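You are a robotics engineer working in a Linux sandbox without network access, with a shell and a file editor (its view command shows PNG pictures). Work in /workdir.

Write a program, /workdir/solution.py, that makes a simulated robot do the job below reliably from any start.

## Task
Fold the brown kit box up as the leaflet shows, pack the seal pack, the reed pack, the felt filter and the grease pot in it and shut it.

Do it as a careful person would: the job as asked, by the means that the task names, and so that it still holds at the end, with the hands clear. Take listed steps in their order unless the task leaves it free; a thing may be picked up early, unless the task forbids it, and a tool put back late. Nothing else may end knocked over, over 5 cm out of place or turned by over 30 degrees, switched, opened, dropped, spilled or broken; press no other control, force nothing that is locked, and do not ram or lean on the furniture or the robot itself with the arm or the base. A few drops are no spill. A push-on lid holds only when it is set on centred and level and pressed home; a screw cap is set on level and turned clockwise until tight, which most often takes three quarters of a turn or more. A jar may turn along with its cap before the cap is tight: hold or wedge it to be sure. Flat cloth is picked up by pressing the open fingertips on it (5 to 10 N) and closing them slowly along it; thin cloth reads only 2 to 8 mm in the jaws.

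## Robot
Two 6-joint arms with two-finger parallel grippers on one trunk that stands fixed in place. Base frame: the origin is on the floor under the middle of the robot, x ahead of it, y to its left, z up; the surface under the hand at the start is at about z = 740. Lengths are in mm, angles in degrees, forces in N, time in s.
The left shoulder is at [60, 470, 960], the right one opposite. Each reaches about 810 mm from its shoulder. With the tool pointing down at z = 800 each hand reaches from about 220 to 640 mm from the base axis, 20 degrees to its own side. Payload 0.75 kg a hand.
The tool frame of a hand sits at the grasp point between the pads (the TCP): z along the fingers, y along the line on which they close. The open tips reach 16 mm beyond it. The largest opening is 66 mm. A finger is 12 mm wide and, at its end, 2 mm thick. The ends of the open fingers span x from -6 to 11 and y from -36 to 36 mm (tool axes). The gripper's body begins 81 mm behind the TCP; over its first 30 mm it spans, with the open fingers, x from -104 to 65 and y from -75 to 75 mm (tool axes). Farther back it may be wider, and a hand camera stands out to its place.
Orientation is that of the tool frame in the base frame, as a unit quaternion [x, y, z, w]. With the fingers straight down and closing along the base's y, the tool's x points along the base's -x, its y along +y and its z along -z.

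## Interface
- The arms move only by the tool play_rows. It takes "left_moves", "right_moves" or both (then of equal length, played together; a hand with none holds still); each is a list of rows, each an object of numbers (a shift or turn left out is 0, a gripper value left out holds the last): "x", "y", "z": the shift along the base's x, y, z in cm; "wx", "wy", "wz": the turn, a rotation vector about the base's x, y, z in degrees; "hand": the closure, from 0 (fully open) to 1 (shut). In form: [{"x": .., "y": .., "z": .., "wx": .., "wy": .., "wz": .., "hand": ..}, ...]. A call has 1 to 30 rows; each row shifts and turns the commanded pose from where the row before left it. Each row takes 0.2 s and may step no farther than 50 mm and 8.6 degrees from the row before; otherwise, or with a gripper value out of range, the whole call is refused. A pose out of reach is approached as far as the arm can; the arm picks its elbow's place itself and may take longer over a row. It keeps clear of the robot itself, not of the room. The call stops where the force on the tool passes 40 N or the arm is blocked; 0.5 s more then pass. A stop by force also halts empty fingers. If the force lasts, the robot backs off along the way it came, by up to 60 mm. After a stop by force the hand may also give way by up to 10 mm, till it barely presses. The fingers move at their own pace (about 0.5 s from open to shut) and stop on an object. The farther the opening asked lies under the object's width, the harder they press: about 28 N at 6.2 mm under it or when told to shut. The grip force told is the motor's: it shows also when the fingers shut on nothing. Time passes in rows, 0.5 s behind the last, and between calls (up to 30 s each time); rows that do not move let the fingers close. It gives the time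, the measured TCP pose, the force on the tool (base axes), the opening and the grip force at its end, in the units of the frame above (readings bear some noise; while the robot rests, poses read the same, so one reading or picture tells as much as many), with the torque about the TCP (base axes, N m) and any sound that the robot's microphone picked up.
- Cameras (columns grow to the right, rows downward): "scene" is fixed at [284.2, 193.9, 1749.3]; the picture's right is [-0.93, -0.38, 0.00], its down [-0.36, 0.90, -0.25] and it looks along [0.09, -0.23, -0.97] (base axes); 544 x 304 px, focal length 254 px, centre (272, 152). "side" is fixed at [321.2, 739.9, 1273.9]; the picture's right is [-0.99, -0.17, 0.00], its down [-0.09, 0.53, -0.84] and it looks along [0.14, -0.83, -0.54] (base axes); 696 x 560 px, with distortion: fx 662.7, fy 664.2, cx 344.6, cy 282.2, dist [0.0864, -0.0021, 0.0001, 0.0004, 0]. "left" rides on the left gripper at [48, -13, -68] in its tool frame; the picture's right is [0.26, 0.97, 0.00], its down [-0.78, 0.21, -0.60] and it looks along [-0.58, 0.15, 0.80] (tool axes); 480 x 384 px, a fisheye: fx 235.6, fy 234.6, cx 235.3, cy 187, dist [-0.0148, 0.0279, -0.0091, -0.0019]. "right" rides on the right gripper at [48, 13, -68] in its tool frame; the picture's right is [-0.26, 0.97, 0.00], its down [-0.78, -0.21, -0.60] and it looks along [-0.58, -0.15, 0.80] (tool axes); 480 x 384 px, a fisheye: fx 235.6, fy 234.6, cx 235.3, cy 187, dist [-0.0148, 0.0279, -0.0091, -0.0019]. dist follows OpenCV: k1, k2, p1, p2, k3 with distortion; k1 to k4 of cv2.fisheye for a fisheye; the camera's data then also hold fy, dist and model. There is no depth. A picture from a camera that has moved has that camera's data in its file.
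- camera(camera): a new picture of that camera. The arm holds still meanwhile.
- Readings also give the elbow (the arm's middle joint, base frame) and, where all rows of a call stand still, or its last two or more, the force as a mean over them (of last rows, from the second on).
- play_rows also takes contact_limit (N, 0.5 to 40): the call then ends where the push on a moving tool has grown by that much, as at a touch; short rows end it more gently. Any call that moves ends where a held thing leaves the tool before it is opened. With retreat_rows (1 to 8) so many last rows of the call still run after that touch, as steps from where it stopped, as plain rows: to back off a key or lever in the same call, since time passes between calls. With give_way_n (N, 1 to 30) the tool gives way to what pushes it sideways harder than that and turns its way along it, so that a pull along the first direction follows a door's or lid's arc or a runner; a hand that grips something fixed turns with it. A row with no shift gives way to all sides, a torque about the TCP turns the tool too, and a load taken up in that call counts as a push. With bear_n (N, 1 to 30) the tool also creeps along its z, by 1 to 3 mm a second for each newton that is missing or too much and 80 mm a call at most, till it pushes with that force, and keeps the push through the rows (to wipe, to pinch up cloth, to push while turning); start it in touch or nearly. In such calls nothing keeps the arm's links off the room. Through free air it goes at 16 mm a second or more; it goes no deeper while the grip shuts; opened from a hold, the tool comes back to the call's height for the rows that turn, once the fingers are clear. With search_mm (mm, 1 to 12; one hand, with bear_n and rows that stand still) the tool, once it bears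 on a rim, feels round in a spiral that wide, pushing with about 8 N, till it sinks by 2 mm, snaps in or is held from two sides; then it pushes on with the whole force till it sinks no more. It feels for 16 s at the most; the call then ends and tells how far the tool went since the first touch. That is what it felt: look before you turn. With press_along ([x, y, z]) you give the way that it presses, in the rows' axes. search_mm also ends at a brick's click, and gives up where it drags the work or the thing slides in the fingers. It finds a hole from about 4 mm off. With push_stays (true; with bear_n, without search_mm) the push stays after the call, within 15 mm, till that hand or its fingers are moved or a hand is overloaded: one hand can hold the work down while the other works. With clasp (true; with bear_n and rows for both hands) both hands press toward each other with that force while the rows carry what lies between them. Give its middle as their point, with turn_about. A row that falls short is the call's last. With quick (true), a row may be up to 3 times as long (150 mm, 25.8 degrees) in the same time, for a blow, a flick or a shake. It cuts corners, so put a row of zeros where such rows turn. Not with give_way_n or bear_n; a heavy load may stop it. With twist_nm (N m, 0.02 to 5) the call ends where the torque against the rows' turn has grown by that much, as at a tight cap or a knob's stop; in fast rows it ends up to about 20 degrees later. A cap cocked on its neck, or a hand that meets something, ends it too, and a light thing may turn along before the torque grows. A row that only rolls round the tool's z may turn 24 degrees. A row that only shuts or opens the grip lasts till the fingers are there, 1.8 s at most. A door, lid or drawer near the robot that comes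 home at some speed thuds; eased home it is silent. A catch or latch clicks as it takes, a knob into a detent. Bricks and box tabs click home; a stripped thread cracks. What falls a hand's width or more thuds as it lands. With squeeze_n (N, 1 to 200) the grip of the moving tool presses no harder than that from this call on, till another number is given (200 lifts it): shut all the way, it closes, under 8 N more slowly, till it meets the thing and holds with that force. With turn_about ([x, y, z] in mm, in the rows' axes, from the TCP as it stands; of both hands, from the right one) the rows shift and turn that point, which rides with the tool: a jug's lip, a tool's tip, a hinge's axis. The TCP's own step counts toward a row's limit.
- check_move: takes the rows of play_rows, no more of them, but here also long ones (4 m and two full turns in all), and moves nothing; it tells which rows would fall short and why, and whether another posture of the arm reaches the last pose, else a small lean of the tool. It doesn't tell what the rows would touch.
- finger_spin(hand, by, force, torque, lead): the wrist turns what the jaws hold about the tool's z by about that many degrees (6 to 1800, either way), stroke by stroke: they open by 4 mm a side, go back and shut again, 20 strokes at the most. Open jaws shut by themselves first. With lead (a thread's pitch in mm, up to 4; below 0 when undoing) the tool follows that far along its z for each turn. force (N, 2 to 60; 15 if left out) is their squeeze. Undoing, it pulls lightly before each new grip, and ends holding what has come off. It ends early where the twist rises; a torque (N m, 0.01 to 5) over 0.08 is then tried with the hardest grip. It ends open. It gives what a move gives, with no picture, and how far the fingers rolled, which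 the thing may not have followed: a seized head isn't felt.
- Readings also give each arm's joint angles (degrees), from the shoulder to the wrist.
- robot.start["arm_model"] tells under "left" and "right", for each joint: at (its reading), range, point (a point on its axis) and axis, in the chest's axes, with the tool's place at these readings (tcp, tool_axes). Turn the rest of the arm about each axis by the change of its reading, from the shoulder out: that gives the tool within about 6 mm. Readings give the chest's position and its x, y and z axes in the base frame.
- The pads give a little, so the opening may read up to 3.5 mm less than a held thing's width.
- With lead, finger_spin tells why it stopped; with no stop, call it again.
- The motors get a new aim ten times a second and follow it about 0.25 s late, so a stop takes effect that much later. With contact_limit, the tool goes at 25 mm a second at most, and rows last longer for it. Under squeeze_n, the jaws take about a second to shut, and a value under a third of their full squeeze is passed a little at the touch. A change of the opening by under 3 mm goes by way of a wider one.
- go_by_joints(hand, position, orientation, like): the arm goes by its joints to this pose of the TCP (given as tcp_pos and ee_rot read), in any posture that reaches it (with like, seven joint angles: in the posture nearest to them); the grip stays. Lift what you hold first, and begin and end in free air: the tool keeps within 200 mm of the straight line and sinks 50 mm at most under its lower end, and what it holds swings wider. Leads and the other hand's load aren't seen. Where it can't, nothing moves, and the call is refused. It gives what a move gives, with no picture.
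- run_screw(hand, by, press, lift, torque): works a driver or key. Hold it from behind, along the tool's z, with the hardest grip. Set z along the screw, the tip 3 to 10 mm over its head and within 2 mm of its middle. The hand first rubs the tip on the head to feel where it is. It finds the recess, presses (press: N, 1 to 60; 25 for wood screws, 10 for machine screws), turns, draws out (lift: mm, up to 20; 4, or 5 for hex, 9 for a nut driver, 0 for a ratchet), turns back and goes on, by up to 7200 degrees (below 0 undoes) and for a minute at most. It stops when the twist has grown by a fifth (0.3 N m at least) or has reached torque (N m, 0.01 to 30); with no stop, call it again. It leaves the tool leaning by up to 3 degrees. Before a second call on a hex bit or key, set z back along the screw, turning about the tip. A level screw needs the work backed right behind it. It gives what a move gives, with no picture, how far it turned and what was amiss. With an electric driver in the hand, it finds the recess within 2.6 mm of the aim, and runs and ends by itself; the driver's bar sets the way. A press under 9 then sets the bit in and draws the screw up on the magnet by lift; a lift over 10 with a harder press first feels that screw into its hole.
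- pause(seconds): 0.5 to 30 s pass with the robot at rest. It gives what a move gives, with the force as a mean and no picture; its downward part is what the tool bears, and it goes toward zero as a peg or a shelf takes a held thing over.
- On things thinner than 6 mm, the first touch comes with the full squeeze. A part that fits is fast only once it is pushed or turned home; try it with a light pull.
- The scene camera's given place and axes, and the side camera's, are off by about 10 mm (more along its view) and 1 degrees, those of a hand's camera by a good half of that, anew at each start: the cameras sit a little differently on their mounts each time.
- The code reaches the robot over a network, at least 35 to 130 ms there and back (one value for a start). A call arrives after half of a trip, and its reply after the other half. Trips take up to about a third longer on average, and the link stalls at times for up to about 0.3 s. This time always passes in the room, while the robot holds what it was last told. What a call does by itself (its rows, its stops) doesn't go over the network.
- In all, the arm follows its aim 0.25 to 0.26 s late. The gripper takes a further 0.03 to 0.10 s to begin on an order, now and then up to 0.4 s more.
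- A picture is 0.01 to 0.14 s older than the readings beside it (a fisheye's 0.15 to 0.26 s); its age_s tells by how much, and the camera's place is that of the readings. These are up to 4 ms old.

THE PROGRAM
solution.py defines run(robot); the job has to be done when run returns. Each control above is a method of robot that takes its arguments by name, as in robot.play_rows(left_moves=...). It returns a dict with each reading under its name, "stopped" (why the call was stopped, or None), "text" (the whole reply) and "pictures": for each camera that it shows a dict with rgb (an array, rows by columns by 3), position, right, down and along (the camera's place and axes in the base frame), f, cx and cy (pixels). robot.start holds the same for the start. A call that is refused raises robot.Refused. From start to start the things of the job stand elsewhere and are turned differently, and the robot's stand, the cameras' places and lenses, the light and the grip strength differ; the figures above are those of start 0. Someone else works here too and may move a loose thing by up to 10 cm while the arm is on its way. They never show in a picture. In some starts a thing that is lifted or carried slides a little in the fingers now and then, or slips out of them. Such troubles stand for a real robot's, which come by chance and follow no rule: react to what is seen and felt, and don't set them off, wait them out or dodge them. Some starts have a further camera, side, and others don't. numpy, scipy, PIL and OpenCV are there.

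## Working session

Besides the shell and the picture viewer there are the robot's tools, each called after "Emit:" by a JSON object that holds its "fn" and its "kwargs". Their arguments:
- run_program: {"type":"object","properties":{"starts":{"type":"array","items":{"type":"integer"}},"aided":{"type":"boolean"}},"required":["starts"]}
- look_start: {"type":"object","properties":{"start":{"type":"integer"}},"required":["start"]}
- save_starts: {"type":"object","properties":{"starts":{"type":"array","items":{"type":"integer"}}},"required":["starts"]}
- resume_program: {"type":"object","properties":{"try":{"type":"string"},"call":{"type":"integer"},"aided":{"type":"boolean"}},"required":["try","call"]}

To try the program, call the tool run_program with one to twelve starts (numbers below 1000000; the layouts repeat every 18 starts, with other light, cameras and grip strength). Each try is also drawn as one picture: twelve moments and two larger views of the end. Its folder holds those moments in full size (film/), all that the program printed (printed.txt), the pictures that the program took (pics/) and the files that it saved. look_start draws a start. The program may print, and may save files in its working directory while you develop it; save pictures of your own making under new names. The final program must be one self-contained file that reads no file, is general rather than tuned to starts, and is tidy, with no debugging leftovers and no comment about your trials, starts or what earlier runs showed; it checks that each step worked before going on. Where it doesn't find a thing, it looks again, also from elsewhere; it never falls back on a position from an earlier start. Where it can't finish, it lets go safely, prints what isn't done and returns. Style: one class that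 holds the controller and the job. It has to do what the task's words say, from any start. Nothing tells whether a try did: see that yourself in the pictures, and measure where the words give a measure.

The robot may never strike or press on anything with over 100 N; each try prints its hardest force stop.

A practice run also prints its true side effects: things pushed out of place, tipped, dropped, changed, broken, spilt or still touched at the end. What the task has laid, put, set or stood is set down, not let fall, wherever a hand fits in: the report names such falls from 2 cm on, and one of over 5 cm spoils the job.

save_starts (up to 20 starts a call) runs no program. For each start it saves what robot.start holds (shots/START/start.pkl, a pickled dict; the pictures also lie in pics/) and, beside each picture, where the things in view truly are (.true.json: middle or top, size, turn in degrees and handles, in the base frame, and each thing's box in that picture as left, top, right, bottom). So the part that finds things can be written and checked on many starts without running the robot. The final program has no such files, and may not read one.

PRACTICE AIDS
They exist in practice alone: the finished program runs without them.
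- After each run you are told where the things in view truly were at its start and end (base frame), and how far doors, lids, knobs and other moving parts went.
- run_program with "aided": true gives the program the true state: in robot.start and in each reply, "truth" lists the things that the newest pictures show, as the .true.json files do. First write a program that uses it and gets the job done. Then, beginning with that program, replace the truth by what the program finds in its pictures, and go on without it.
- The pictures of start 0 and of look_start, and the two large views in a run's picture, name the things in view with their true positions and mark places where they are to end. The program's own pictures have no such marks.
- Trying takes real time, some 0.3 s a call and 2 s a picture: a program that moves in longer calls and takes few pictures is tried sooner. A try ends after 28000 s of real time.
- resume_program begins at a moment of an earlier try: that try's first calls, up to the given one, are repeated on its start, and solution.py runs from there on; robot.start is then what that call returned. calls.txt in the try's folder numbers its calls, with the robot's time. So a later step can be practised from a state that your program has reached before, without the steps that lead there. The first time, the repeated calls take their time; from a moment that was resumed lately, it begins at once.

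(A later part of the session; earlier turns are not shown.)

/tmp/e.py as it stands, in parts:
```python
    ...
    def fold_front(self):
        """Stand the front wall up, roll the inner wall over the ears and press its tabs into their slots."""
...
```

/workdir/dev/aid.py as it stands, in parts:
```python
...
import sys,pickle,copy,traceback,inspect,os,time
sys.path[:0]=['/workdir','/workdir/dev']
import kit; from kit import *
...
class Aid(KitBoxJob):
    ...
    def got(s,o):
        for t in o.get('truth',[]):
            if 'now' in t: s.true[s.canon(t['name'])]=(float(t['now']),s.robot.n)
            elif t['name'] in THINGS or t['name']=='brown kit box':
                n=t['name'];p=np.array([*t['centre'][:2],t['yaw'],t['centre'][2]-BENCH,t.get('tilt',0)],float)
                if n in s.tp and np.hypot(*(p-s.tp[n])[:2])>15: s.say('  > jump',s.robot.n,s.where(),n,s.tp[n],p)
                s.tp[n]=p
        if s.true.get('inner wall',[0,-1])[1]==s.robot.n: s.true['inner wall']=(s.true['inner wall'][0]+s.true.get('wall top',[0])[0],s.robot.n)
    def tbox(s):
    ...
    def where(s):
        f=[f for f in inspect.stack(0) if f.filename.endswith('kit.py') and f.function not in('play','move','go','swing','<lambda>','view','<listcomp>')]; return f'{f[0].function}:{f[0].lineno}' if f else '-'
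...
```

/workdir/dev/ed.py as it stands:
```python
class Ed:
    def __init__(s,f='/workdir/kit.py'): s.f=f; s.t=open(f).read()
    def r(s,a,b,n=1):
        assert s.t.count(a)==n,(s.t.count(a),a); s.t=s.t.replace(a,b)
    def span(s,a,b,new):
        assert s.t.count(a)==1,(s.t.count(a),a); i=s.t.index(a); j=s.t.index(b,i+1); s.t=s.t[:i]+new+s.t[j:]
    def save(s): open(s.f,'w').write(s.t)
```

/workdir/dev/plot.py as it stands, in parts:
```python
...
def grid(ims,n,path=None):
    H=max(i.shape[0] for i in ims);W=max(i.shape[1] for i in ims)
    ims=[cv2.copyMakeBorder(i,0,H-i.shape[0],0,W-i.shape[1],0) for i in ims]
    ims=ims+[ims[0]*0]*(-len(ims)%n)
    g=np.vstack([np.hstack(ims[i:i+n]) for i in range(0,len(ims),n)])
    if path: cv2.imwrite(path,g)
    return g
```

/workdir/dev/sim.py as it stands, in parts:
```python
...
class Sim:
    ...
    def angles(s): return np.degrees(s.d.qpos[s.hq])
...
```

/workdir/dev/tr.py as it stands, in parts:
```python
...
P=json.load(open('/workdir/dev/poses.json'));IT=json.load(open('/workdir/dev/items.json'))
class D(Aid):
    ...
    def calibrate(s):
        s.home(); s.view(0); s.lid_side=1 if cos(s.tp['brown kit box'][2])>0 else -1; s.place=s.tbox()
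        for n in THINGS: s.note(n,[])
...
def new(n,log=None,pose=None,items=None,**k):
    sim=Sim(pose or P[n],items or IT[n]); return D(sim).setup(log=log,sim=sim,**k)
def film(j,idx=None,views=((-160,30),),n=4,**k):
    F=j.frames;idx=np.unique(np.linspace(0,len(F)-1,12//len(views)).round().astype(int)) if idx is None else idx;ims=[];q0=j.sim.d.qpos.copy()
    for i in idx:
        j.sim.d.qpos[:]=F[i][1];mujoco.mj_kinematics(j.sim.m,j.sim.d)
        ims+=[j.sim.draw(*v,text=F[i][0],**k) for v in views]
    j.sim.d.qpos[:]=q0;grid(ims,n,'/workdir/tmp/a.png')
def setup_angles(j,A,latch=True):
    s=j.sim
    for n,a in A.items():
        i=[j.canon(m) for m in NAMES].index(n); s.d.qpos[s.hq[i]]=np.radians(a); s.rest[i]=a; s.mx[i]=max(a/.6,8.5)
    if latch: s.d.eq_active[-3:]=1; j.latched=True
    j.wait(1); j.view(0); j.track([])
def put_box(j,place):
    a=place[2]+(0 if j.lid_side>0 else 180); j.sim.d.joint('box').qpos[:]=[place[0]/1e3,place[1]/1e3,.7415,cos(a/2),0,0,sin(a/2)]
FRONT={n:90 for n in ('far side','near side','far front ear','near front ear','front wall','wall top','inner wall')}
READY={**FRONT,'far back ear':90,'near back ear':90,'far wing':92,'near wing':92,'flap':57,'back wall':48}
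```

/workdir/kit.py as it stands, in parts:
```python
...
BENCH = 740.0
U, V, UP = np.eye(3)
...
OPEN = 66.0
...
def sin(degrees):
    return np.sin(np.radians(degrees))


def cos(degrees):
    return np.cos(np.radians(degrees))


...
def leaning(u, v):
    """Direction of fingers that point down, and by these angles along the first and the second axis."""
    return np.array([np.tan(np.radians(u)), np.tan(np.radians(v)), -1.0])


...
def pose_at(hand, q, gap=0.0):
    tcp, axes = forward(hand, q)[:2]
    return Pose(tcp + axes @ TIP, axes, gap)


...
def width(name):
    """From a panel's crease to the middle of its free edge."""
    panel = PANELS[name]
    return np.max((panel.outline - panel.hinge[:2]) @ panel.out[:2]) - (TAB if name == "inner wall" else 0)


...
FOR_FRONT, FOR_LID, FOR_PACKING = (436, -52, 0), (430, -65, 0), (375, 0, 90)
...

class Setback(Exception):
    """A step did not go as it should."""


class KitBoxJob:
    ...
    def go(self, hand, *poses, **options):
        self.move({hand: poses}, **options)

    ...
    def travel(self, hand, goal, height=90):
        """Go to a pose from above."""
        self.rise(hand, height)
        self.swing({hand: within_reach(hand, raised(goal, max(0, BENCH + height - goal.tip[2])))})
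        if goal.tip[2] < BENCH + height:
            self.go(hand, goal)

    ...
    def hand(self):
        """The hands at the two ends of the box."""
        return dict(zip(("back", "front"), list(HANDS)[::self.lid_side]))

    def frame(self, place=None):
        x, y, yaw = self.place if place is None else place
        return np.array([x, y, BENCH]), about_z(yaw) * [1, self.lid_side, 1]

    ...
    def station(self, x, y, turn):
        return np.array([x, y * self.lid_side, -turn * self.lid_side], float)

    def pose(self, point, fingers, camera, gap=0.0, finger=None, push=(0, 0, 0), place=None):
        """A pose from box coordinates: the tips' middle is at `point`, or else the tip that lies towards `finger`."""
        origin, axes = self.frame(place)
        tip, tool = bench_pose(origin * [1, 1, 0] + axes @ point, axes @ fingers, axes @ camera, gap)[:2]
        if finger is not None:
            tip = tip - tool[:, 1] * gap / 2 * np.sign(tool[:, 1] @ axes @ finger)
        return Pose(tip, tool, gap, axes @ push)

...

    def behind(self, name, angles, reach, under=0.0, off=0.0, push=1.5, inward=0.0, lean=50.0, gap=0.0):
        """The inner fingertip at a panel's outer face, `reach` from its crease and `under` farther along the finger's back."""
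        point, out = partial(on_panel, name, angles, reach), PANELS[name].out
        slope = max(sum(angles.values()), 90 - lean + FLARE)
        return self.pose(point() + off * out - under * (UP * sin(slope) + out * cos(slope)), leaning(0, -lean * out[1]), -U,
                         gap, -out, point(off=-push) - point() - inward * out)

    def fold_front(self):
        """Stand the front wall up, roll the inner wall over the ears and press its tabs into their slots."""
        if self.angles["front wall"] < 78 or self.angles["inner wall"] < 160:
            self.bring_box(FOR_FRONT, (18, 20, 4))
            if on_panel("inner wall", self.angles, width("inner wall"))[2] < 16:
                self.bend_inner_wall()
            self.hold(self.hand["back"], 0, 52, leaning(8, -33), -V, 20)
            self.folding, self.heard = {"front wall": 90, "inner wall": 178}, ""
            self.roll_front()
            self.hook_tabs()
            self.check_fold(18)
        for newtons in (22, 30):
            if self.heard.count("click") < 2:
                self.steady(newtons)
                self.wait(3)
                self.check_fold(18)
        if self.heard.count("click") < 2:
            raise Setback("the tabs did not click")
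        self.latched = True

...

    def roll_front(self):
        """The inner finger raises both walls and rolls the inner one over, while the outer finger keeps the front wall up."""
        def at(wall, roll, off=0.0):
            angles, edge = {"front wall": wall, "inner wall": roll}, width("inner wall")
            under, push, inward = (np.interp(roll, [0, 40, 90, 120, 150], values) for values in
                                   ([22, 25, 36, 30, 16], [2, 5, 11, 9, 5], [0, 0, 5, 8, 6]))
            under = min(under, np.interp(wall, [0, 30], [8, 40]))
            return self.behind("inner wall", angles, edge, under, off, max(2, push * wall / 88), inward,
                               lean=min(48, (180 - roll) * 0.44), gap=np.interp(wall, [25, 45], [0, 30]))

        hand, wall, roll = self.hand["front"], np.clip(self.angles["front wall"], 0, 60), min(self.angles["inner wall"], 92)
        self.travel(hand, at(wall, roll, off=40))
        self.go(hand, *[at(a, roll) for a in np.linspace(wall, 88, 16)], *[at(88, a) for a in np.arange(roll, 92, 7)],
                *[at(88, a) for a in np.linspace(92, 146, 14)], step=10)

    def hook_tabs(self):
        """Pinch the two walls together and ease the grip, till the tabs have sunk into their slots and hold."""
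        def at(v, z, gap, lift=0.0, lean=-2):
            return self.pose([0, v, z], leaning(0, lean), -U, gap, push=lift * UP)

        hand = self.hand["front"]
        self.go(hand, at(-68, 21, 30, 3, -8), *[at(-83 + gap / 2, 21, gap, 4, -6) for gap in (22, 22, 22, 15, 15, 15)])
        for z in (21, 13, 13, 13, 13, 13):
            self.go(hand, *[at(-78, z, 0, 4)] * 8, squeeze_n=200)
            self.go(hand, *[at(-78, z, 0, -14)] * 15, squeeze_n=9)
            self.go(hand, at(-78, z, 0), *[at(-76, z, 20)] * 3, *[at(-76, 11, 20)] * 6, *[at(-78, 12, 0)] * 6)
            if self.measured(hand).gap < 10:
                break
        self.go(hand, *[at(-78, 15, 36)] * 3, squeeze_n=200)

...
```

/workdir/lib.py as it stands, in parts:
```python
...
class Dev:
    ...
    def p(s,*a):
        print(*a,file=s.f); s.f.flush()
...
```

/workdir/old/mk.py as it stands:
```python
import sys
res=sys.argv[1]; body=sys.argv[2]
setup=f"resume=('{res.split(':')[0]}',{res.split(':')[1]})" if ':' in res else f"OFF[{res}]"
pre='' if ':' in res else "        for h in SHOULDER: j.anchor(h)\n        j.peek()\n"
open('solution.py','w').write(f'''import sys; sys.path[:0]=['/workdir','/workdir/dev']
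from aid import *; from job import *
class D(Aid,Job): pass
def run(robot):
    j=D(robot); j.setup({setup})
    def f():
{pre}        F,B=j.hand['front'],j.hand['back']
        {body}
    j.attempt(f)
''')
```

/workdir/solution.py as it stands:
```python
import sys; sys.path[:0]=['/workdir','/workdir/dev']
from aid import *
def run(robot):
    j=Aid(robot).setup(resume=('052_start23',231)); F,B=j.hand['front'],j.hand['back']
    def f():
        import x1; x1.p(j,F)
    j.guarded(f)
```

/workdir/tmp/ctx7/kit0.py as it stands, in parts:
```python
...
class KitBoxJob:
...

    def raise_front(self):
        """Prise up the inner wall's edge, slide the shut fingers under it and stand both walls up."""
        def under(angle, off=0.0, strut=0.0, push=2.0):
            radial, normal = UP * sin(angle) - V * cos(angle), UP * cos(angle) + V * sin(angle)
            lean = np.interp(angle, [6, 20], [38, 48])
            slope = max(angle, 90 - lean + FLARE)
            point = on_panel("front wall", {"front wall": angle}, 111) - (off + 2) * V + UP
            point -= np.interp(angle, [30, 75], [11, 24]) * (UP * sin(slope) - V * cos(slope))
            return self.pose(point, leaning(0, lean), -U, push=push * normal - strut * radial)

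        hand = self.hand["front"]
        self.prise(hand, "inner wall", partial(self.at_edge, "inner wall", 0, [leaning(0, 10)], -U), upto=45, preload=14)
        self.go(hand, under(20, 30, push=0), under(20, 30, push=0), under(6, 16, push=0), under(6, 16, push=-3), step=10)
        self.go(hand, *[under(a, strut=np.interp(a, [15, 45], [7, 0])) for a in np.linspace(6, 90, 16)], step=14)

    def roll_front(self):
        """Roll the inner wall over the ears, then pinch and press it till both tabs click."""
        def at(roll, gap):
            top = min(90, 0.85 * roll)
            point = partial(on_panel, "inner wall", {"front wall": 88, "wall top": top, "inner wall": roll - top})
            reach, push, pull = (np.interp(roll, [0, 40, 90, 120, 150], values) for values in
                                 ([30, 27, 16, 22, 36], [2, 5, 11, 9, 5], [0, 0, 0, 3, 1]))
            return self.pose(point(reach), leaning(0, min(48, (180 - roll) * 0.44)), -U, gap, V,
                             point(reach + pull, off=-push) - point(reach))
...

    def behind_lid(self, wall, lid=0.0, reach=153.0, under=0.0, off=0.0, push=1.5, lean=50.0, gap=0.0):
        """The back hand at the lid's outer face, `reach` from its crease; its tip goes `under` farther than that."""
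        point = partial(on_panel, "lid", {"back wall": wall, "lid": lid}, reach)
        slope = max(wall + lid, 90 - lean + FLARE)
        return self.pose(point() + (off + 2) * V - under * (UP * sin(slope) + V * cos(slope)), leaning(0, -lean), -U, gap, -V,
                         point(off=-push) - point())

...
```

```bash
cd /workdir; cat > dev/sec.py <<'E'
"""Side sections of the front wall and the front hand."""
from aid import *; from plot import grid
def section(a,tip,axes,gap,text='',W=200,S=1.25):
    im=np.full((170,W,3),255,np.uint8);P=lambda p:np.round(np.c_[(np.array(p)[:,0]+185)*S,160-np.array(p)[:,1]*S]*16).astype(np.int32)
    c=np.cumsum(a);pts=np.vstack([[-30,1.5],[-81.5,1.5]+np.cumsum(np.r_[[[0,0]],np.c_[-cos(c),sin(c)]*[[53.1],[6.6],[53]]],0)])
    cv2.polylines(im,[P([[-78.2,3],[-78.2,52]])],0,(190,190,190),3,16,4);cv2.polylines(im,[P(pts)],0,(60,120,190),3,16,4)
    for s in(1,-1): cv2.polylines(im,[P([(tip+axes[:,1]*s*(gap/2+y)-axes[:,2]*z)[1:] for y,z in((0,0),(2,0),(19,41),(23,64),(3,64))])],1,(0,0,0),1,16,4)
    cv2.putText(im,text,(2,11),0,.37,(200,0,0));return im
def trace(j):
    s=j.sim;adv=s.advance;out=[];F=j.hand['front']
    def f(c,T):
        r=adv(c,T);p=pose_at(F,np.degrees(s.d.qpos[s.qa[F]]));o,A=j.frame();o=np.r_[s.d.joint('box').qpos[:2]*1e3,BENCH]
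        out.append((j.where().split(':')[0],s.angles()[6:9],(p.tip-o)@A,A.T@p.axes,2000*s.d.joint(F+'f1').qpos[0],r[F]@A));return r
    s.advance=f;return out
def show(out,keys,n=16,skip=0):
    o=[x for x in out if x[0] in keys][skip:]
    return [section(*o[i][1:5],f'{o[i][1].round().astype(int)} f{o[i][5][1:].round().astype(int)}') for i in np.linspace(0,len(o)-1,n).round().astype(int)]
E
cat > /tmp/s2.py <<'E'
import sys; sys.path[:0]=['/workdir/dev']
from tr import *; from sec import *
ims=[]
for st in ((5,14,14),(47,63,58),(46,48,10)):
    j=new(3,log='/tmp/s.log',items=[(495,500,0),(653,500,0),(459,-500,0),(387,-500,0)]);j.calibrate();put_box(j,j.station(*FOR_FRONT))
    A={'far side':86,'near side':86,'far front ear':85,'near front ear':85};A.update(zip(('front wall','wall top','inner wall'),st))
    setup_angles(j,A,False);o=trace(j)
    try: j.fold_front();print(st,'ok')
    except Setback as e: print(st,e)
    print(max(np.linalg.norm(x[5]) for x in o),{k:sum(x[0]==k for x in o) for k in('roll_front','hook_tabs','steady')},[l for l in open('/tmp/s.log') if '!!' in l])
    ims+=show(o,('roll_front',),16 if not ims else 8)
grid(ims,8,'/workdir/tmp/a.png')
E
python3 /tmp/s2.py
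```

```text
(5, 14, 14) a move was stopped: the force on the tool passed its limit {'left': array([ 0.9,  0.4, 14.8]), 'right': array([-11. ,  -6.1,  34.7])}
37.04690583358135 {'roll_front': 49, 'hook_tabs': 0, 'steady': 0} []
(47, 63, 58) a move was stopped: the force on the tool passed its limit {'left': array([-1.5,  3.4, 17.7]), 'right': array([-21.3, -29. ,  33.9])}
49.51601662742986 {'roll_front': 17, 'hook_tabs': 0, 'steady': 0} []
(46, 48, 10) a move was stopped: the force on the tool passed its limit {'left': array([ 0.6,  0.7, 15. ]), 'right': array([-15.3, -19.3,  29.6])}
38.96885479155902 {'roll_front': 28, 'hook_tabs': 0, 'steady': 0} []
```

View /workdir/tmp/a.png

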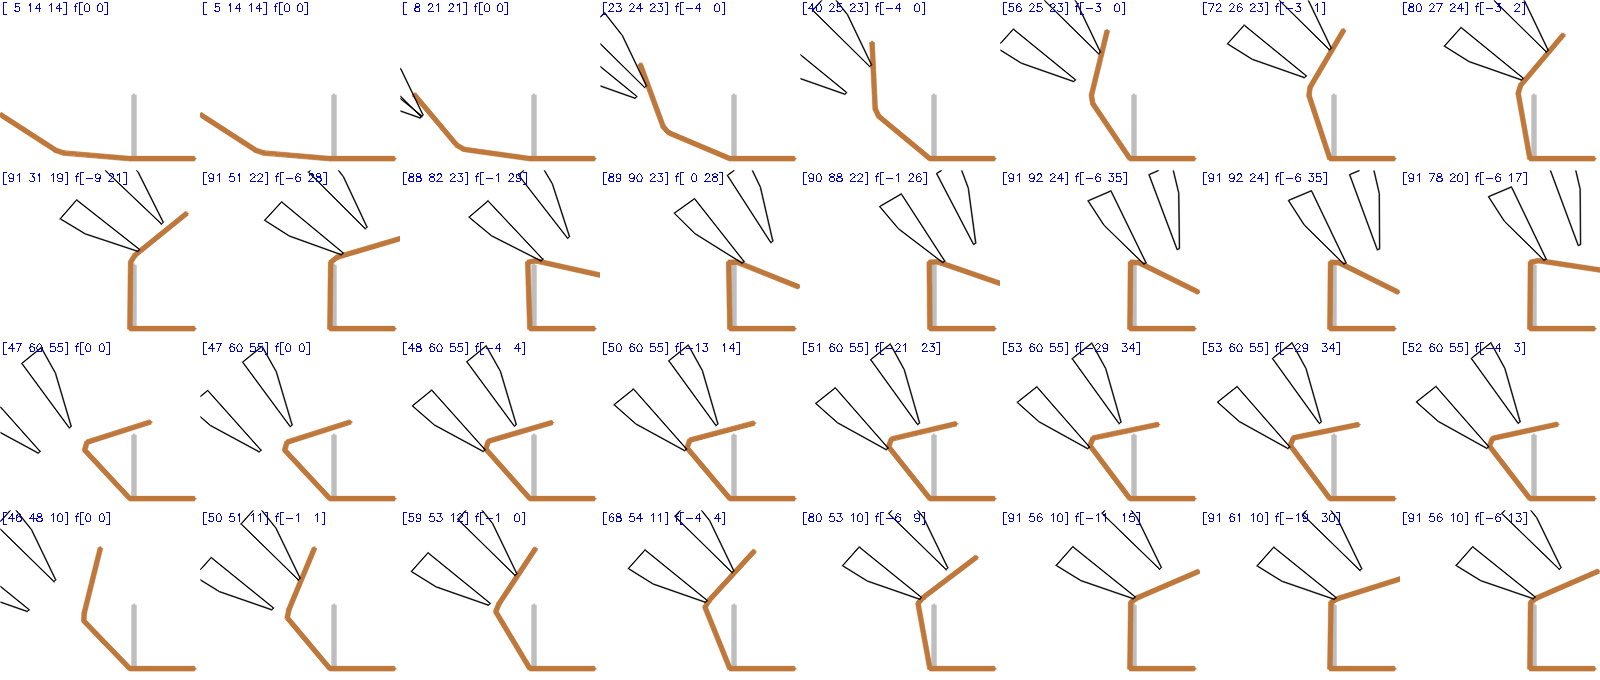

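```bash
cd /workdir; cat > /tmp/e.py <<'E'
import sys; sys.path[:0]=['/workdir/dev']
from ed import *
e=Ed()
e.span('    def roll_front(self):','    def hook_tabs','''    def roll_front(self):
        """The inner finger raises both walls and rolls the inner one over; then the outer finger closes on the front wall."""
        def at(wall, roll, gap, off=0.0):
            under, push = (np.interp(roll, [0, 40, 90, 120, 150], values) for values in ([22, 25, 36, 30, 16], [2, 4, 11, 9, 5]))
            return self.behind("inner wall", {"front wall": wall, "inner wall": roll}, width("inner wall"), min(under, 8 + wall),
                               off, push, (OPEN - gap) / 5 * (roll > 90), min(48, (180 - roll) * 0.44), gap)

        hand, wall, roll = self.hand["front"], max(self.angles["front wall"], 0), min(self.angles["inner wall"], 45)
        if wall < 35:
            self.travel(hand, at(wall, roll, 0, off=40))
            self.go(hand, *[at(a, roll, np.interp(a, [30, 70], [0, OPEN])) for a in np.linspace(wall, 88, 16)], step=10)
        else:
            self.travel(hand, at(88, 45, OPEN, off=80))
        self.go(hand, *[at(88, a, OPEN) for a in np.linspace(45, 92, 8)], *[at(88, 92, gap) for gap in np.linspace(OPEN, 30, 10)],
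                step=8)
        self.go(hand, *[at(88, a, 30) for a in np.linspace(92, 146, 14)])

''')
e.save()
E
python3 /tmp/e.py; sed -i "s/ims+=show(o,('roll_front',),16 if not ims else 8)/ims+=show(o,('roll_front',),8,12)/" /tmp/s2.py; python3 /tmp/s2.py
```

```text
(5, 14, 14) the front wall stands at 52 degrees
23.480346295510824 {'roll_front': 57, 'hook_tabs': 57, 'steady': 0} []
(47, 63, 58) a move was stopped: the force on the tool passed its limit {'left': array([-12.8,  15.2,  44.1]), 'right': array([  6. ,   6.6, -16.6])}
29.265385856647114 {'roll_front': 43, 'hook_tabs': 267, 'steady': 0} []
(46, 48, 10) a move was stopped: the force on the tool passed its limit {'left': array([ 0.1,  1.4, 15.2]), 'right': array([-17.9, -22. ,  23.9])}
37.05152250374084 {'roll_front': 45, 'hook_tabs': 0, 'steady': 0} []
```

View /workdir/tmp/a.png

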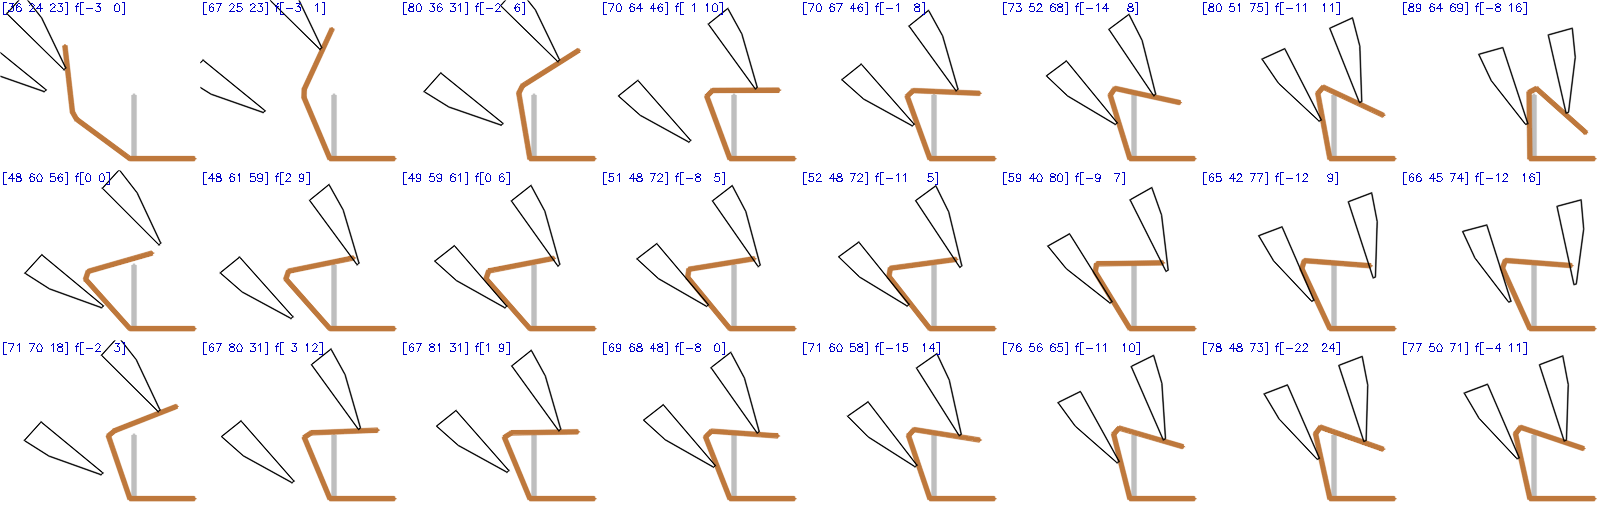

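```bash
cd /workdir; cat > /tmp/e.py <<'E'
import sys; sys.path[:0]=['/workdir/dev']
from ed import *
e=Ed()
e.span('    def roll_front(self):','    def hook_tabs','''    def raise_front(self):
        """Get the shut fingers under the inner wall and lift it, opening them as room grows beneath."""
        def at(wall, off=0.0):
            return self.behind("inner wall", {"front wall": wall, "inner wall": min(self.angles["inner wall"], 45)},
                               width("inner wall"), min(24, 8 + wall), off, 2, lean=48, gap=np.interp(wall, [30, 70], [0, OPEN]))

        hand, start = self.hand["front"], max(self.angles["front wall"], 0)
        self.travel(hand, at(start, off=40))
        self.go(hand, *[at(wall) for wall in np.linspace(start, 88, 16)], step=10)

    def roll_front(self):
        """The outer fingertip stands the front wall up and keeps it there while the inner one rolls the inner wall over."""
        def at(v, z, lean, gap, inward, down):
            return self.pose([0, v, z], leaning(0, lean), -U, gap, -V, inward * V - down * UP)

        hand = self.hand["front"]
        if self.angles["front wall"] < 35:
            self.raise_front()
        else:
            self.travel(hand, at(-185, 28, 48, OPEN, 0, 0))
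        self.go(hand, *[at(*stage) for pair in zip(ROLL, ROLL[1:]) for stage in np.linspace(*pair, 8)], step=8)

''')
e.r('''

class Setback''','''
# Stages of rolling the inner wall in: v and z of the outer fingertip, lean, opening, push inward and push down.
ROLL = [(-105, 28, 48, OPEN, 2, 0), (-83, 36, 48, 56, 8, 2), (-83, 37, 39, 30, 8, 11), (-83, 32, 26, 30, 6, 10), (-83, 20, 15, 30, 4, 5)]


class Setback''')
e.r('push=1.5, inward=0.0, lean','push=1.5, lean')
e.r(' - point() - inward * out)',' - point())')
e.save()
E
python3 /tmp/e.py; python3 /tmp/s2.py
```

```text
(5, 14, 14) the front wall stands at 53 degrees
27.649836404113696 {'roll_front': 35, 'hook_tabs': 57, 'steady': 0} []
(47, 63, 58) ok
11.121637796789493 {'roll_front': 43, 'hook_tabs': 59, 'steady': 0} []
(46, 48, 10) ok
28.459177440571175 {'roll_front': 43, 'hook_tabs': 57, 'steady': 0} []
```

View /workdir/tmp/a.png

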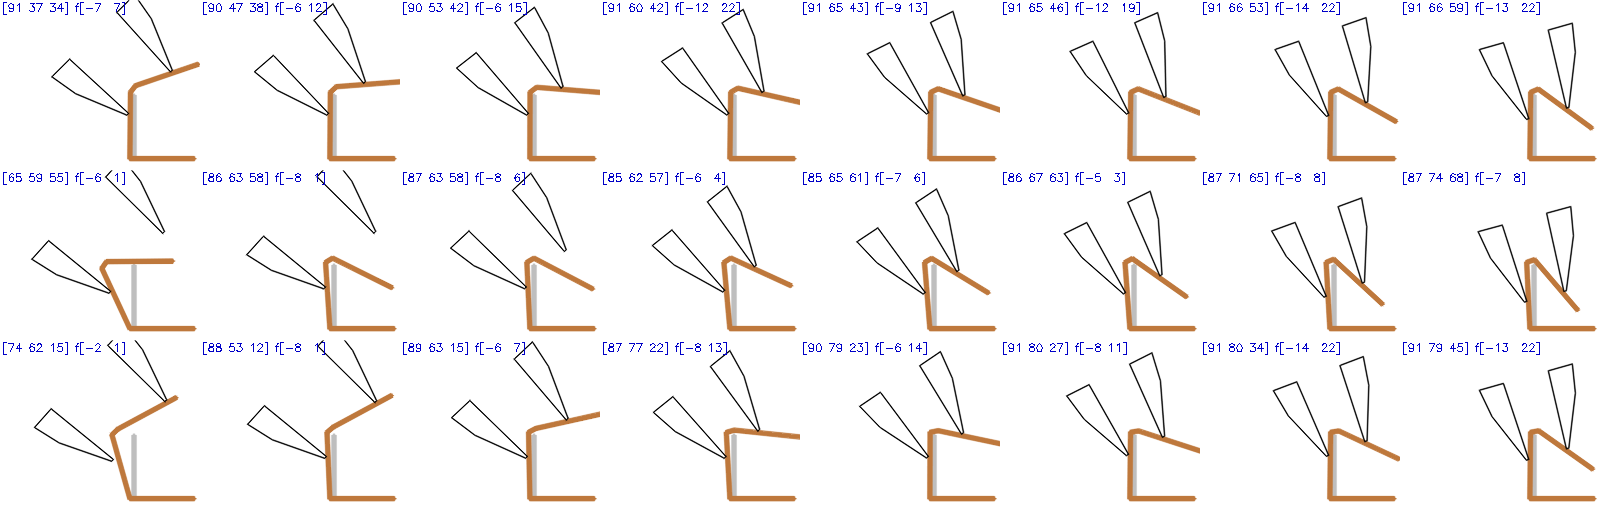

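```bash
cd /workdir && ls && wc -l kit.py && cat mk.py && sed -n 1,330p kit.py
```

```text
L
R
S
T
__pycache__
dev
kin.py
kit.py
lib.py
mk.py
old
pics
runs
shots
solution.py
start0
tmp
1302 kit.py
import sys
# mk.py [run:call] "setup keywords" ["code"]
a=sys.argv[1:];res=a.pop(0).split(':') if a and ':' in a[0] and 'start' in a[0] else None
kw=','.join(([f"resume=('{res[0]}',{res[1]})"] if res else [])+[k for k in a[:1] if k])
open('/workdir/solution.py','w').write(f'''import sys; sys.path[:0]=['/workdir','/workdir/dev']
from aid import *
def run(robot):
    j=Aid(robot).setup({kw}); F,B=j.hand['front'],j.hand['back']
    def f():
        {a[1] if len(a)>1 else 'j.run()'}
    j.guarded(f)
''')
"""Fold the kit box, pack four things in it and shut it.

The hand cameras and the joint readings are first calibrated on the flat blank. Each fold is then made by one hand
while the other holds the box, is overbent and held against the card's spring-back, and is checked by fitting a model
of the box to new pictures. Lengths are in mm, angles in degrees and forces in N.
"""
import re
from collections import namedtuple
from functools import lru_cache, partial
from itertools import product
from types import SimpleNamespace

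import cv2
import numpy as np
from scipy.ndimage import map_coordinates
from scipy.optimize import least_squares
from scipy.spatial.transform import Rotation

# ---------------------------------------------------------------- the arms
BENCH = 740.0
U, V, UP = np.eye(3)
HANDS = {"left": 1, "right": -1}
SHOULDER = {hand: np.array([60.0, 470.0 * s, 960.0]) for hand, s in HANDS.items()}
UPPER_ARM, FOREARM, HAND = np.array([60.0, 0.0, 300.0]), 300.0, 199.8
TIP = np.array([2.0, 0.0, 16.0])                    # middle of the fingertips, tool frame
OPEN = 66.0
FLARE = 22.0  # slope of a finger's back
JOINT_MIN = np.array([-175, -104, 15, -175, -105, -175])
JOINT_MAX = np.array([175, 70, 178, 175, 126, 175])
GIVE = np.array([0.29, 0.158, 0.175, 0.95, 0.33, 0.27])  # degrees per N m
SAG = np.array([0, 0.2, 0.13, 0.4, 0.2, 0])  # the same under the arm's own weight
DRAG = np.array([0.1, 0.38, 0.5, 0.17, 0.2, 0.2])  # degrees by which friction holds a joint back
DRAG_PER_LOAD = np.array([0, 0.11, 0, 0, 0, 0])
STAND = np.array([(210.0, y, z) for y in range(-600, 601, 15) for z in (790, 815, 840)])  # front of the arms' base plate

Pose = namedtuple("Pose", "tip axes gap push", defaults=[np.zeros(3)])


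def sin(degrees):
    return np.sin(np.radians(degrees))


def cos(degrees):
    return np.cos(np.radians(degrees))


def unit(vector):
    return np.asarray(vector, float) / np.linalg.norm(vector)


def about_z(degrees):
    c, s = cos(degrees), sin(degrees)
    return np.array([[c, -s, 0], [s, c, 0], [0, 0, 1]])


def about_y(degrees):
    c, s = cos(degrees), sin(degrees)
    return np.array([[c, 0, s], [0, 1, 0], [-s, 0, c]])


def turned(vector):
    return Rotation.from_rotvec(vector, degrees=True).as_matrix()


def turn_between(start, end):
    return Rotation.from_matrix(end @ start.T).as_rotvec(degrees=True)


def leaning(u, v):
    """Direction of fingers that point down, and by these angles along the first and the second axis."""
    return np.array([np.tan(np.radians(u)), np.tan(np.radians(v)), -1.0])


def bench_pose(point, fingers, camera, gap):
    """The tips are at `point` over the bench, the fingers point along `fingers`, the camera stands out towards `camera`."""
    z = unit(fingers)
    y = unit(np.cross(z, camera))
    return Pose(point + BENCH * UP, np.array([np.cross(y, z), y, z]).T, gap)


def home_pose(hand):
    return bench_pose([340, 470 * HANDS[hand], 220], leaning(0, 0), -U, OPEN)


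def forward(hand, q):
    """TCP, tool axes, elbow and wrist at the joint angles q."""
    upper = about_z(q[0]) @ about_y(q[1])
    fore = upper @ about_y(q[2])
    elbow = SHOULDER[hand] + upper @ UPPER_ARM
    wrist = elbow + FOREARM * fore[:, 2]
    axes = fore @ about_z(q[3]) @ about_y(q[4]) @ about_z(q[5])
    return wrist + HAND * axes[:, 2], axes, elbow, wrist


def inverse(hand, pose):
    """Joint angles for a pose; a pose out of reach gives an elbow below its range."""
    wrist = pose.tip - pose.axes @ (TIP + HAND * UP) - SHOULDER[hand]
    upper, bend = np.linalg.norm(UPPER_ARM), np.arctan2(UPPER_ARM[0], UPPER_ARM[2])
    elbow = np.arccos(np.clip((wrist @ wrist - upper**2 - FOREARM**2) / (2 * upper * FOREARM), -1, 1))
    lean = np.arctan2(np.hypot(*wrist[:2]), wrist[2])
    lean -= np.arctan2(FOREARM * np.sin(elbow), upper + FOREARM * np.cos(elbow))
    q = np.degrees([np.arctan2(wrist[1], wrist[0]), lean - bend, elbow + bend])
    m = (about_z(q[0]) @ about_y(q[1] + q[2])).T @ pose.axes
    rest = [np.arctan2(m[1, 2], m[0, 2]), np.arccos(np.clip(m[2, 2], -1, 1)), np.arctan2(m[2, 1], -m[2, 0])]
    return np.r_[q, np.degrees(rest)]


def within_reach(hand, pose, reach=592.0):
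    """The pose, leaning about its tips towards the shoulder as far as it has to."""
    for _ in range(45):
        shaft = -pose.axes @ (TIP + HAND * UP)
        if np.linalg.norm(pose.tip + shaft - SHOULDER[hand]) < reach and inverse(hand, pose)[1] < 65:
            break
        pose = pose._replace(axes=turned(unit(np.cross(shaft, SHOULDER[hand] - pose.tip))) @ pose.axes)
    return pose


def pose_at(hand, q, gap=0.0):
    tcp, axes = forward(hand, q)[:2]
    return Pose(tcp + axes @ TIP, axes, gap)


def spare(q):
    """Degrees that the joints have to spare; a nearly straight wrist counts as a limit."""
    return min(np.min(q - JOINT_MIN) - 4, np.min(JOINT_MAX - q) - 4, q[4] - 18)


def with_wrist_set(hand, tip, q):
    """Joint angles that bring the tips to a point while the wrist's joints stay as in q."""
    limits = np.minimum(JOINT_MIN + 5, q - 0.01)[:3], np.maximum(JOINT_MAX - 5, q + 0.01)[:3]
    return np.r_[least_squares(lambda arm: pose_at(hand, np.r_[arm, q[3:]]).tip - tip, q[:3], bounds=limits).x, q[3:]]


def moments(hand, q, push):
    """Moments about the joints (N m): of the arm's own weight, and of a force at the fingertips."""
    tcp, tool, elbow, wrist = forward(hand, q)
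    shoulder, fore = SHOULDER[hand], about_z(q[0]) @ about_y(q[1] + q[2])
    axes = np.array([UP, fore[:, 1], fore[:, 1], fore[:, 2], (fore @ about_z(q[3]))[:, 1], tool[:, 2]])
    joints = np.array([shoulder, shoulder, elbow, wrist, wrist, wrist])
    weight = np.zeros(6)
    for mass, centre, n in ((0.79, shoulder + 0.68 * (elbow - shoulder), 2), (0.74, elbow + 0.62 * (wrist - elbow), 4),
                            (0.12, wrist + 45 * tool[:, 2], 5), (0.62, wrist + tool @ [-12, 0, 115], 6)):
        lever = centre - joints[:n]
        weight[:n] += mass * 9.81e-3 * (lever[:, 0] * axes[:n, 1] - lever[:, 1] * axes[:n, 0])
    return weight, np.cross(axes, tcp + tool @ TIP - joints) @ push / 1000


def raised(pose, height, **changes):
    return pose._replace(tip=pose.tip + height * UP, **changes)


def clearance(pose, points):
    """How far the nearest of these points stays from the fingers, the rail and the cameras of a hand."""
    x, y, z = ((points - pose.tip) @ pose.axes + TIP).T
    back, side = TIP[2] - z, np.abs(y) - pose.gap / 2
    parts = ([np.abs(x - 2) - np.minimum(6 + 0.37 * back, 28), -side, side - np.minimum(2 + 0.41 * back, 23), -back],
             [np.abs(x) - 28, np.abs(y) - 75, z + 72], [x - 65, -x, np.abs(y) - 24, z + 65], [-104 - x, x, np.abs(y) - 24, z + 90])
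    return min(np.max(part, axis=0).min() for part in parts)


# ---------------------------------------------------------------- the box
# Box frame: the origin is on the bench under the middle of the base, u runs across the box away from the robot,
# v towards the lid. A panel is given as it lies in the flat blank; its angle is 0 flat and 90 in the shut box.
CARD, TAB = 3.0, 2.5
Panel = namedtuple("Panel", "parent hinge out outline")


def blank():
    def strip(half, near, far, far_half=None):
        return [(-half, near), (half, near), (far_half or half, far), (-(far_half or half), far)]

    inner = [(89.5, -141.2), (86, -193.5), (65, -193.5), (65, -196), (35, -196), (35, -193.5)]
    inner += [(-u, v) for u, v in inner[::-1]]
    panels = {
        "base": (None, (0, 0), (0, 1), strip(91.5, -81.5, 81.5)),
        "front wall": ("base", (0, -81.5), (0, -1), strip(91.5, -81.5, -134.6)),
        "wall top": ("front wall", (0, -134.6), (0, -1), strip(89.5, -134.6, -141.2)),
        "inner wall": ("wall top", (0, -141.2), (0, -1), inner),
        "back wall": ("base", (0, 81.5), (0, 1), strip(91.5, 81.5, 134.7)),
        "lid": ("back wall", (0, 134.7), (0, 1), strip(87, 134.7, 287.7)),
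        "flap": ("lid", (0, 287.7), (0, 1), strip(82, 287.7, 333, 70)),
    }
    ear = [(93.5, 78.2), (143, 78.2), (143, 118), (133.5, 138.2), (93.5, 138.2)]
    wing = [(87, 281), (87, 140), (105, 149), (120, 167), (132, 190), (132, 264)]
    side = [(91.5, -78.2), (91.5, 78.2), (144.5, 78.2), (144.5, -78.2)]
    for name, s in SIDES.items():
        panels[f"{name} side"] = ("base", (91.5 * s, 0), (s, 0), np.multiply(side, (s, 1)))
        panels[f"{name} wing"] = ("lid", (87 * s, 0), (s, 0), np.multiply(wing, (s, 1)))
        for end, t in ENDS.items():
            panels[f"{name} {end} ear"] = (f"{name} side", (0, 78.2 * t), (0, t), np.multiply(ear, (s, t)))
    return {name: Panel(parent, np.array([*hinge, CARD / 2]), np.array([*out, 0.0]), np.array(outline, float))
            for name, (parent, hinge, out, outline) in panels.items()}


SIDES, ENDS = {"far": 1, "near": -1}, {"front": -1, "back": 1}
PANELS = blank()


def width(name):
    """From a panel's crease to the middle of its free edge."""
    panel = PANELS[name]
    return np.max((panel.outline - panel.hinge[:2]) @ panel.out[:2]) - (TAB if name == "inner wall" else 0)


def crease_angle(name, angles):
    """The inner wall's angle runs up to 180, and the wall top's crease takes the first part of it."""
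    top = min(90, 0.85 * angles.get("inner wall", 0.0))
    return top if name == "wall top" else angles.get(name, 0.0) - top * (name == "inner wall")


def folded(name, angles):
    """Turn and shift that take a panel from the flat blank to its place at these crease angles."""
    panel = PANELS[name]
    if panel.parent is None:
        return np.eye(3), np.zeros(3)
    turn, shift = folded(panel.parent, angles)
    fold = turned(np.cross(panel.out, UP) * crease_angle(name, angles))
    return turn @ fold, shift + turn @ (panel.hinge - fold @ panel.hinge)


def on_panel(name, angles, out, along=0.0, off=0.0):
    """The point `out` from a panel's crease, at `along` in the crease's direction, `off` its outer face."""
    panel = PANELS[name]
    turn, shift = folded(name, angles)
    return turn @ (panel.hinge + out * panel.out + along * np.abs(panel.out[[1, 0, 2]]) - (off + CARD / 2) * UP) + shift


def rim(outline):
    """Points round a panel on both its faces, and beside each a second one a little farther round."""
    points = []
    for a, b in zip(outline, np.roll(outline, -1, axis=0)):
        for p in np.linspace(a, b, 1 + int(np.linalg.norm(b - a) / 6), endpoint=False):
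            points.append([[[*(p + ahead * unit(b - a)), z] for ahead in (0, 1)] for z in (0, CARD)])
    return np.array(points)


RIMS = {name: rim(panel.outline) for name, panel in PANELS.items()}
RIM_ENDS = np.cumsum([len(points) for points in RIMS.values()])[:-1]


@lru_cache(64)
def box_shape(angles):
    frames = {name: folded(name, dict(angles)) for name in RIMS}
    return np.concatenate([RIMS[name] @ turn.T + shift for name, (turn, shift) in frames.items()])


# ---------------------------------------------------------------- the things to pack
Thing = namedtuple("Thing", "colour length width height slot")
THINGS = {"seal pack": Thing("blue", 58, 54, 20, (28, -26)), "reed pack": Thing("green", 62, 34, 18, (-40, -26)),
          "felt filter": Thing("white", 41.5, 41.5, 20, (-40, 40)), "grease pot": Thing("red", 37.5, 37.5, 21, (20, 40))}


def is_round(thing):
    return thing.length == thing.width


def thing_points(thing, place, floor=0.0):
    """Points round the foot and the top of a thing at (x, y, yaw)."""
    ring = np.c_[cos(np.arange(0, 360, 15)), sin(np.arange(0, 360, 15)), np.zeros(24)]
    if not is_round(thing):
        ring /= np.abs(ring).max(axis=1, keepdims=True)
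    foot = ring * [thing.length / 2, thing.width / 2, 0] @ about_z(place[2]).T + [*place[:2], BENCH + floor]
    return np.concatenate([foot, foot + thing.height * UP])


# ---------------------------------------------------------------- pictures
BENCH_TINT = np.array([-0.42, -0.23])  # logarithms of red and of blue over green
BENCH_GRID = np.stack([*np.mgrid[220:820:2, -700:700:2], np.full((300, 700), BENCH)], -1)


def colours(rgb):
    """Masks of the colours on the bench, with the camera's cast taken out."""
    smooth = cv2.GaussianBlur(rgb.astype(np.float32), (0, 0), 0.8) + 4
    tint = np.log(smooth[..., [0, 2]] / smooth[..., [1]])
    bench = (np.linalg.norm(tint - BENCH_TINT, axis=2) < 0.2) & (smooth[..., 1] > 40)
    level = smooth.max(axis=2) / (np.median(smooth[bench, 1]) if bench.sum() > 500 else 100)
    if bench.sum() > 500:
        tint -= np.median(tint[bench], axis=0) - BENCH_TINT
    red, blue, lit = tint[..., 0], tint[..., 1], level > 0.3
    return {"bench": lit & (red < -0.22) & (red > -0.62) & (blue < -0.08) & (blue > -0.4),
            "card": lit & (red > 0.04) & (red < 0.55) & (blue < -0.15) & (red - blue > 0.3),
            "white": (level > 1.0) & (np.abs(red) < 0.2) & (np.abs(blue) < 0.15),
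            "blue": lit & (blue > 0.2) & (red < -0.15),
            "green": lit & (red + blue < -0.92) & (blue < -0.3) & (red < -0.4),
            "red": lit & (red > 0.55) & (blue > -0.35),
            "warmth": smooth[..., 0] - 0.6 * smooth[..., 1]}


def project(view, points):
    """Pixels of points in the base frame."""
    lens, (x, y, z) = view.lens, np.moveaxis((points - view.place) @ view.axes, -1, 0)
    if lens.get("model") == "fisheye":
        radius = np.hypot(x, y) + 1e-9
        angle = np.minimum(np.arctan2(radius, z), 1.6)
        gain = angle * np.polyval([*lens["dist"][::-1], 1], angle**2) / radius
    else:
        k1, k2, _, _, k3 = lens.get("dist", np.zeros(5))
        z = np.maximum(z, 10)
        gain = np.polyval([k3, k2, k1, 1], np.minimum((x * x + y * y) / z**2, 1.5)) / z
    return np.stack([lens["f"] * gain * x + lens["cx"], lens.get("fy", lens["f"]) * gain * y + lens["cy"]], -1) - 0.5


def cover(view, polygons):
    """Mask of what these polygons of pixels cover."""
    mask = np.zeros(view.card.shape, np.uint8)
    for polygon in polygons:
        cv2.fillPoly(mask, [np.round(polygon * 16).astype(np.int32)], 1, shift=4)
    return mask.view(bool)


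def sample(image, pixels):
    return map_coordinates(image.astype(np.float32), [pixels[..., 1], pixels[..., 0]], order=1)


def box_cover(view, points):
    pixels = project(view, points[:, :, 0])
    return cover(view, np.split(pixels[:, 0], RIM_ENDS) + np.split(pixels[:, 1], RIM_ENDS))


def box_edges(view, points, radius):
    """The rim points that stand against the bench, and where the picture has that edge, within `radius` pixels."""
    mask, pixels = box_cover(view, points), project(view, points)
    normal = (pixels[:, 0, 1] - pixels[:, 0, 0]) @ [[0, 1], [-1, 0]]
    normal /= np.linalg.norm(normal, axis=1, keepdims=True) + 1e-9
    index, normal = np.tile(np.arange(len(points)), 2), np.concatenate([normal, -normal])
    face = np.argmax(np.einsum("nfk,nk->nf", pixels[index, :, 0], normal), axis=1)
    at = pixels[index, face, 0]
    outer = np.all([sample(mask, at + d * normal) < 0.3 for d in (1.6, 3, 5)], axis=0)
    outer &= sample(mask, at - 4 * normal) > 0.7
    index, face, normal, at = index[outer], face[outer], normal[outer], at[outer]
```

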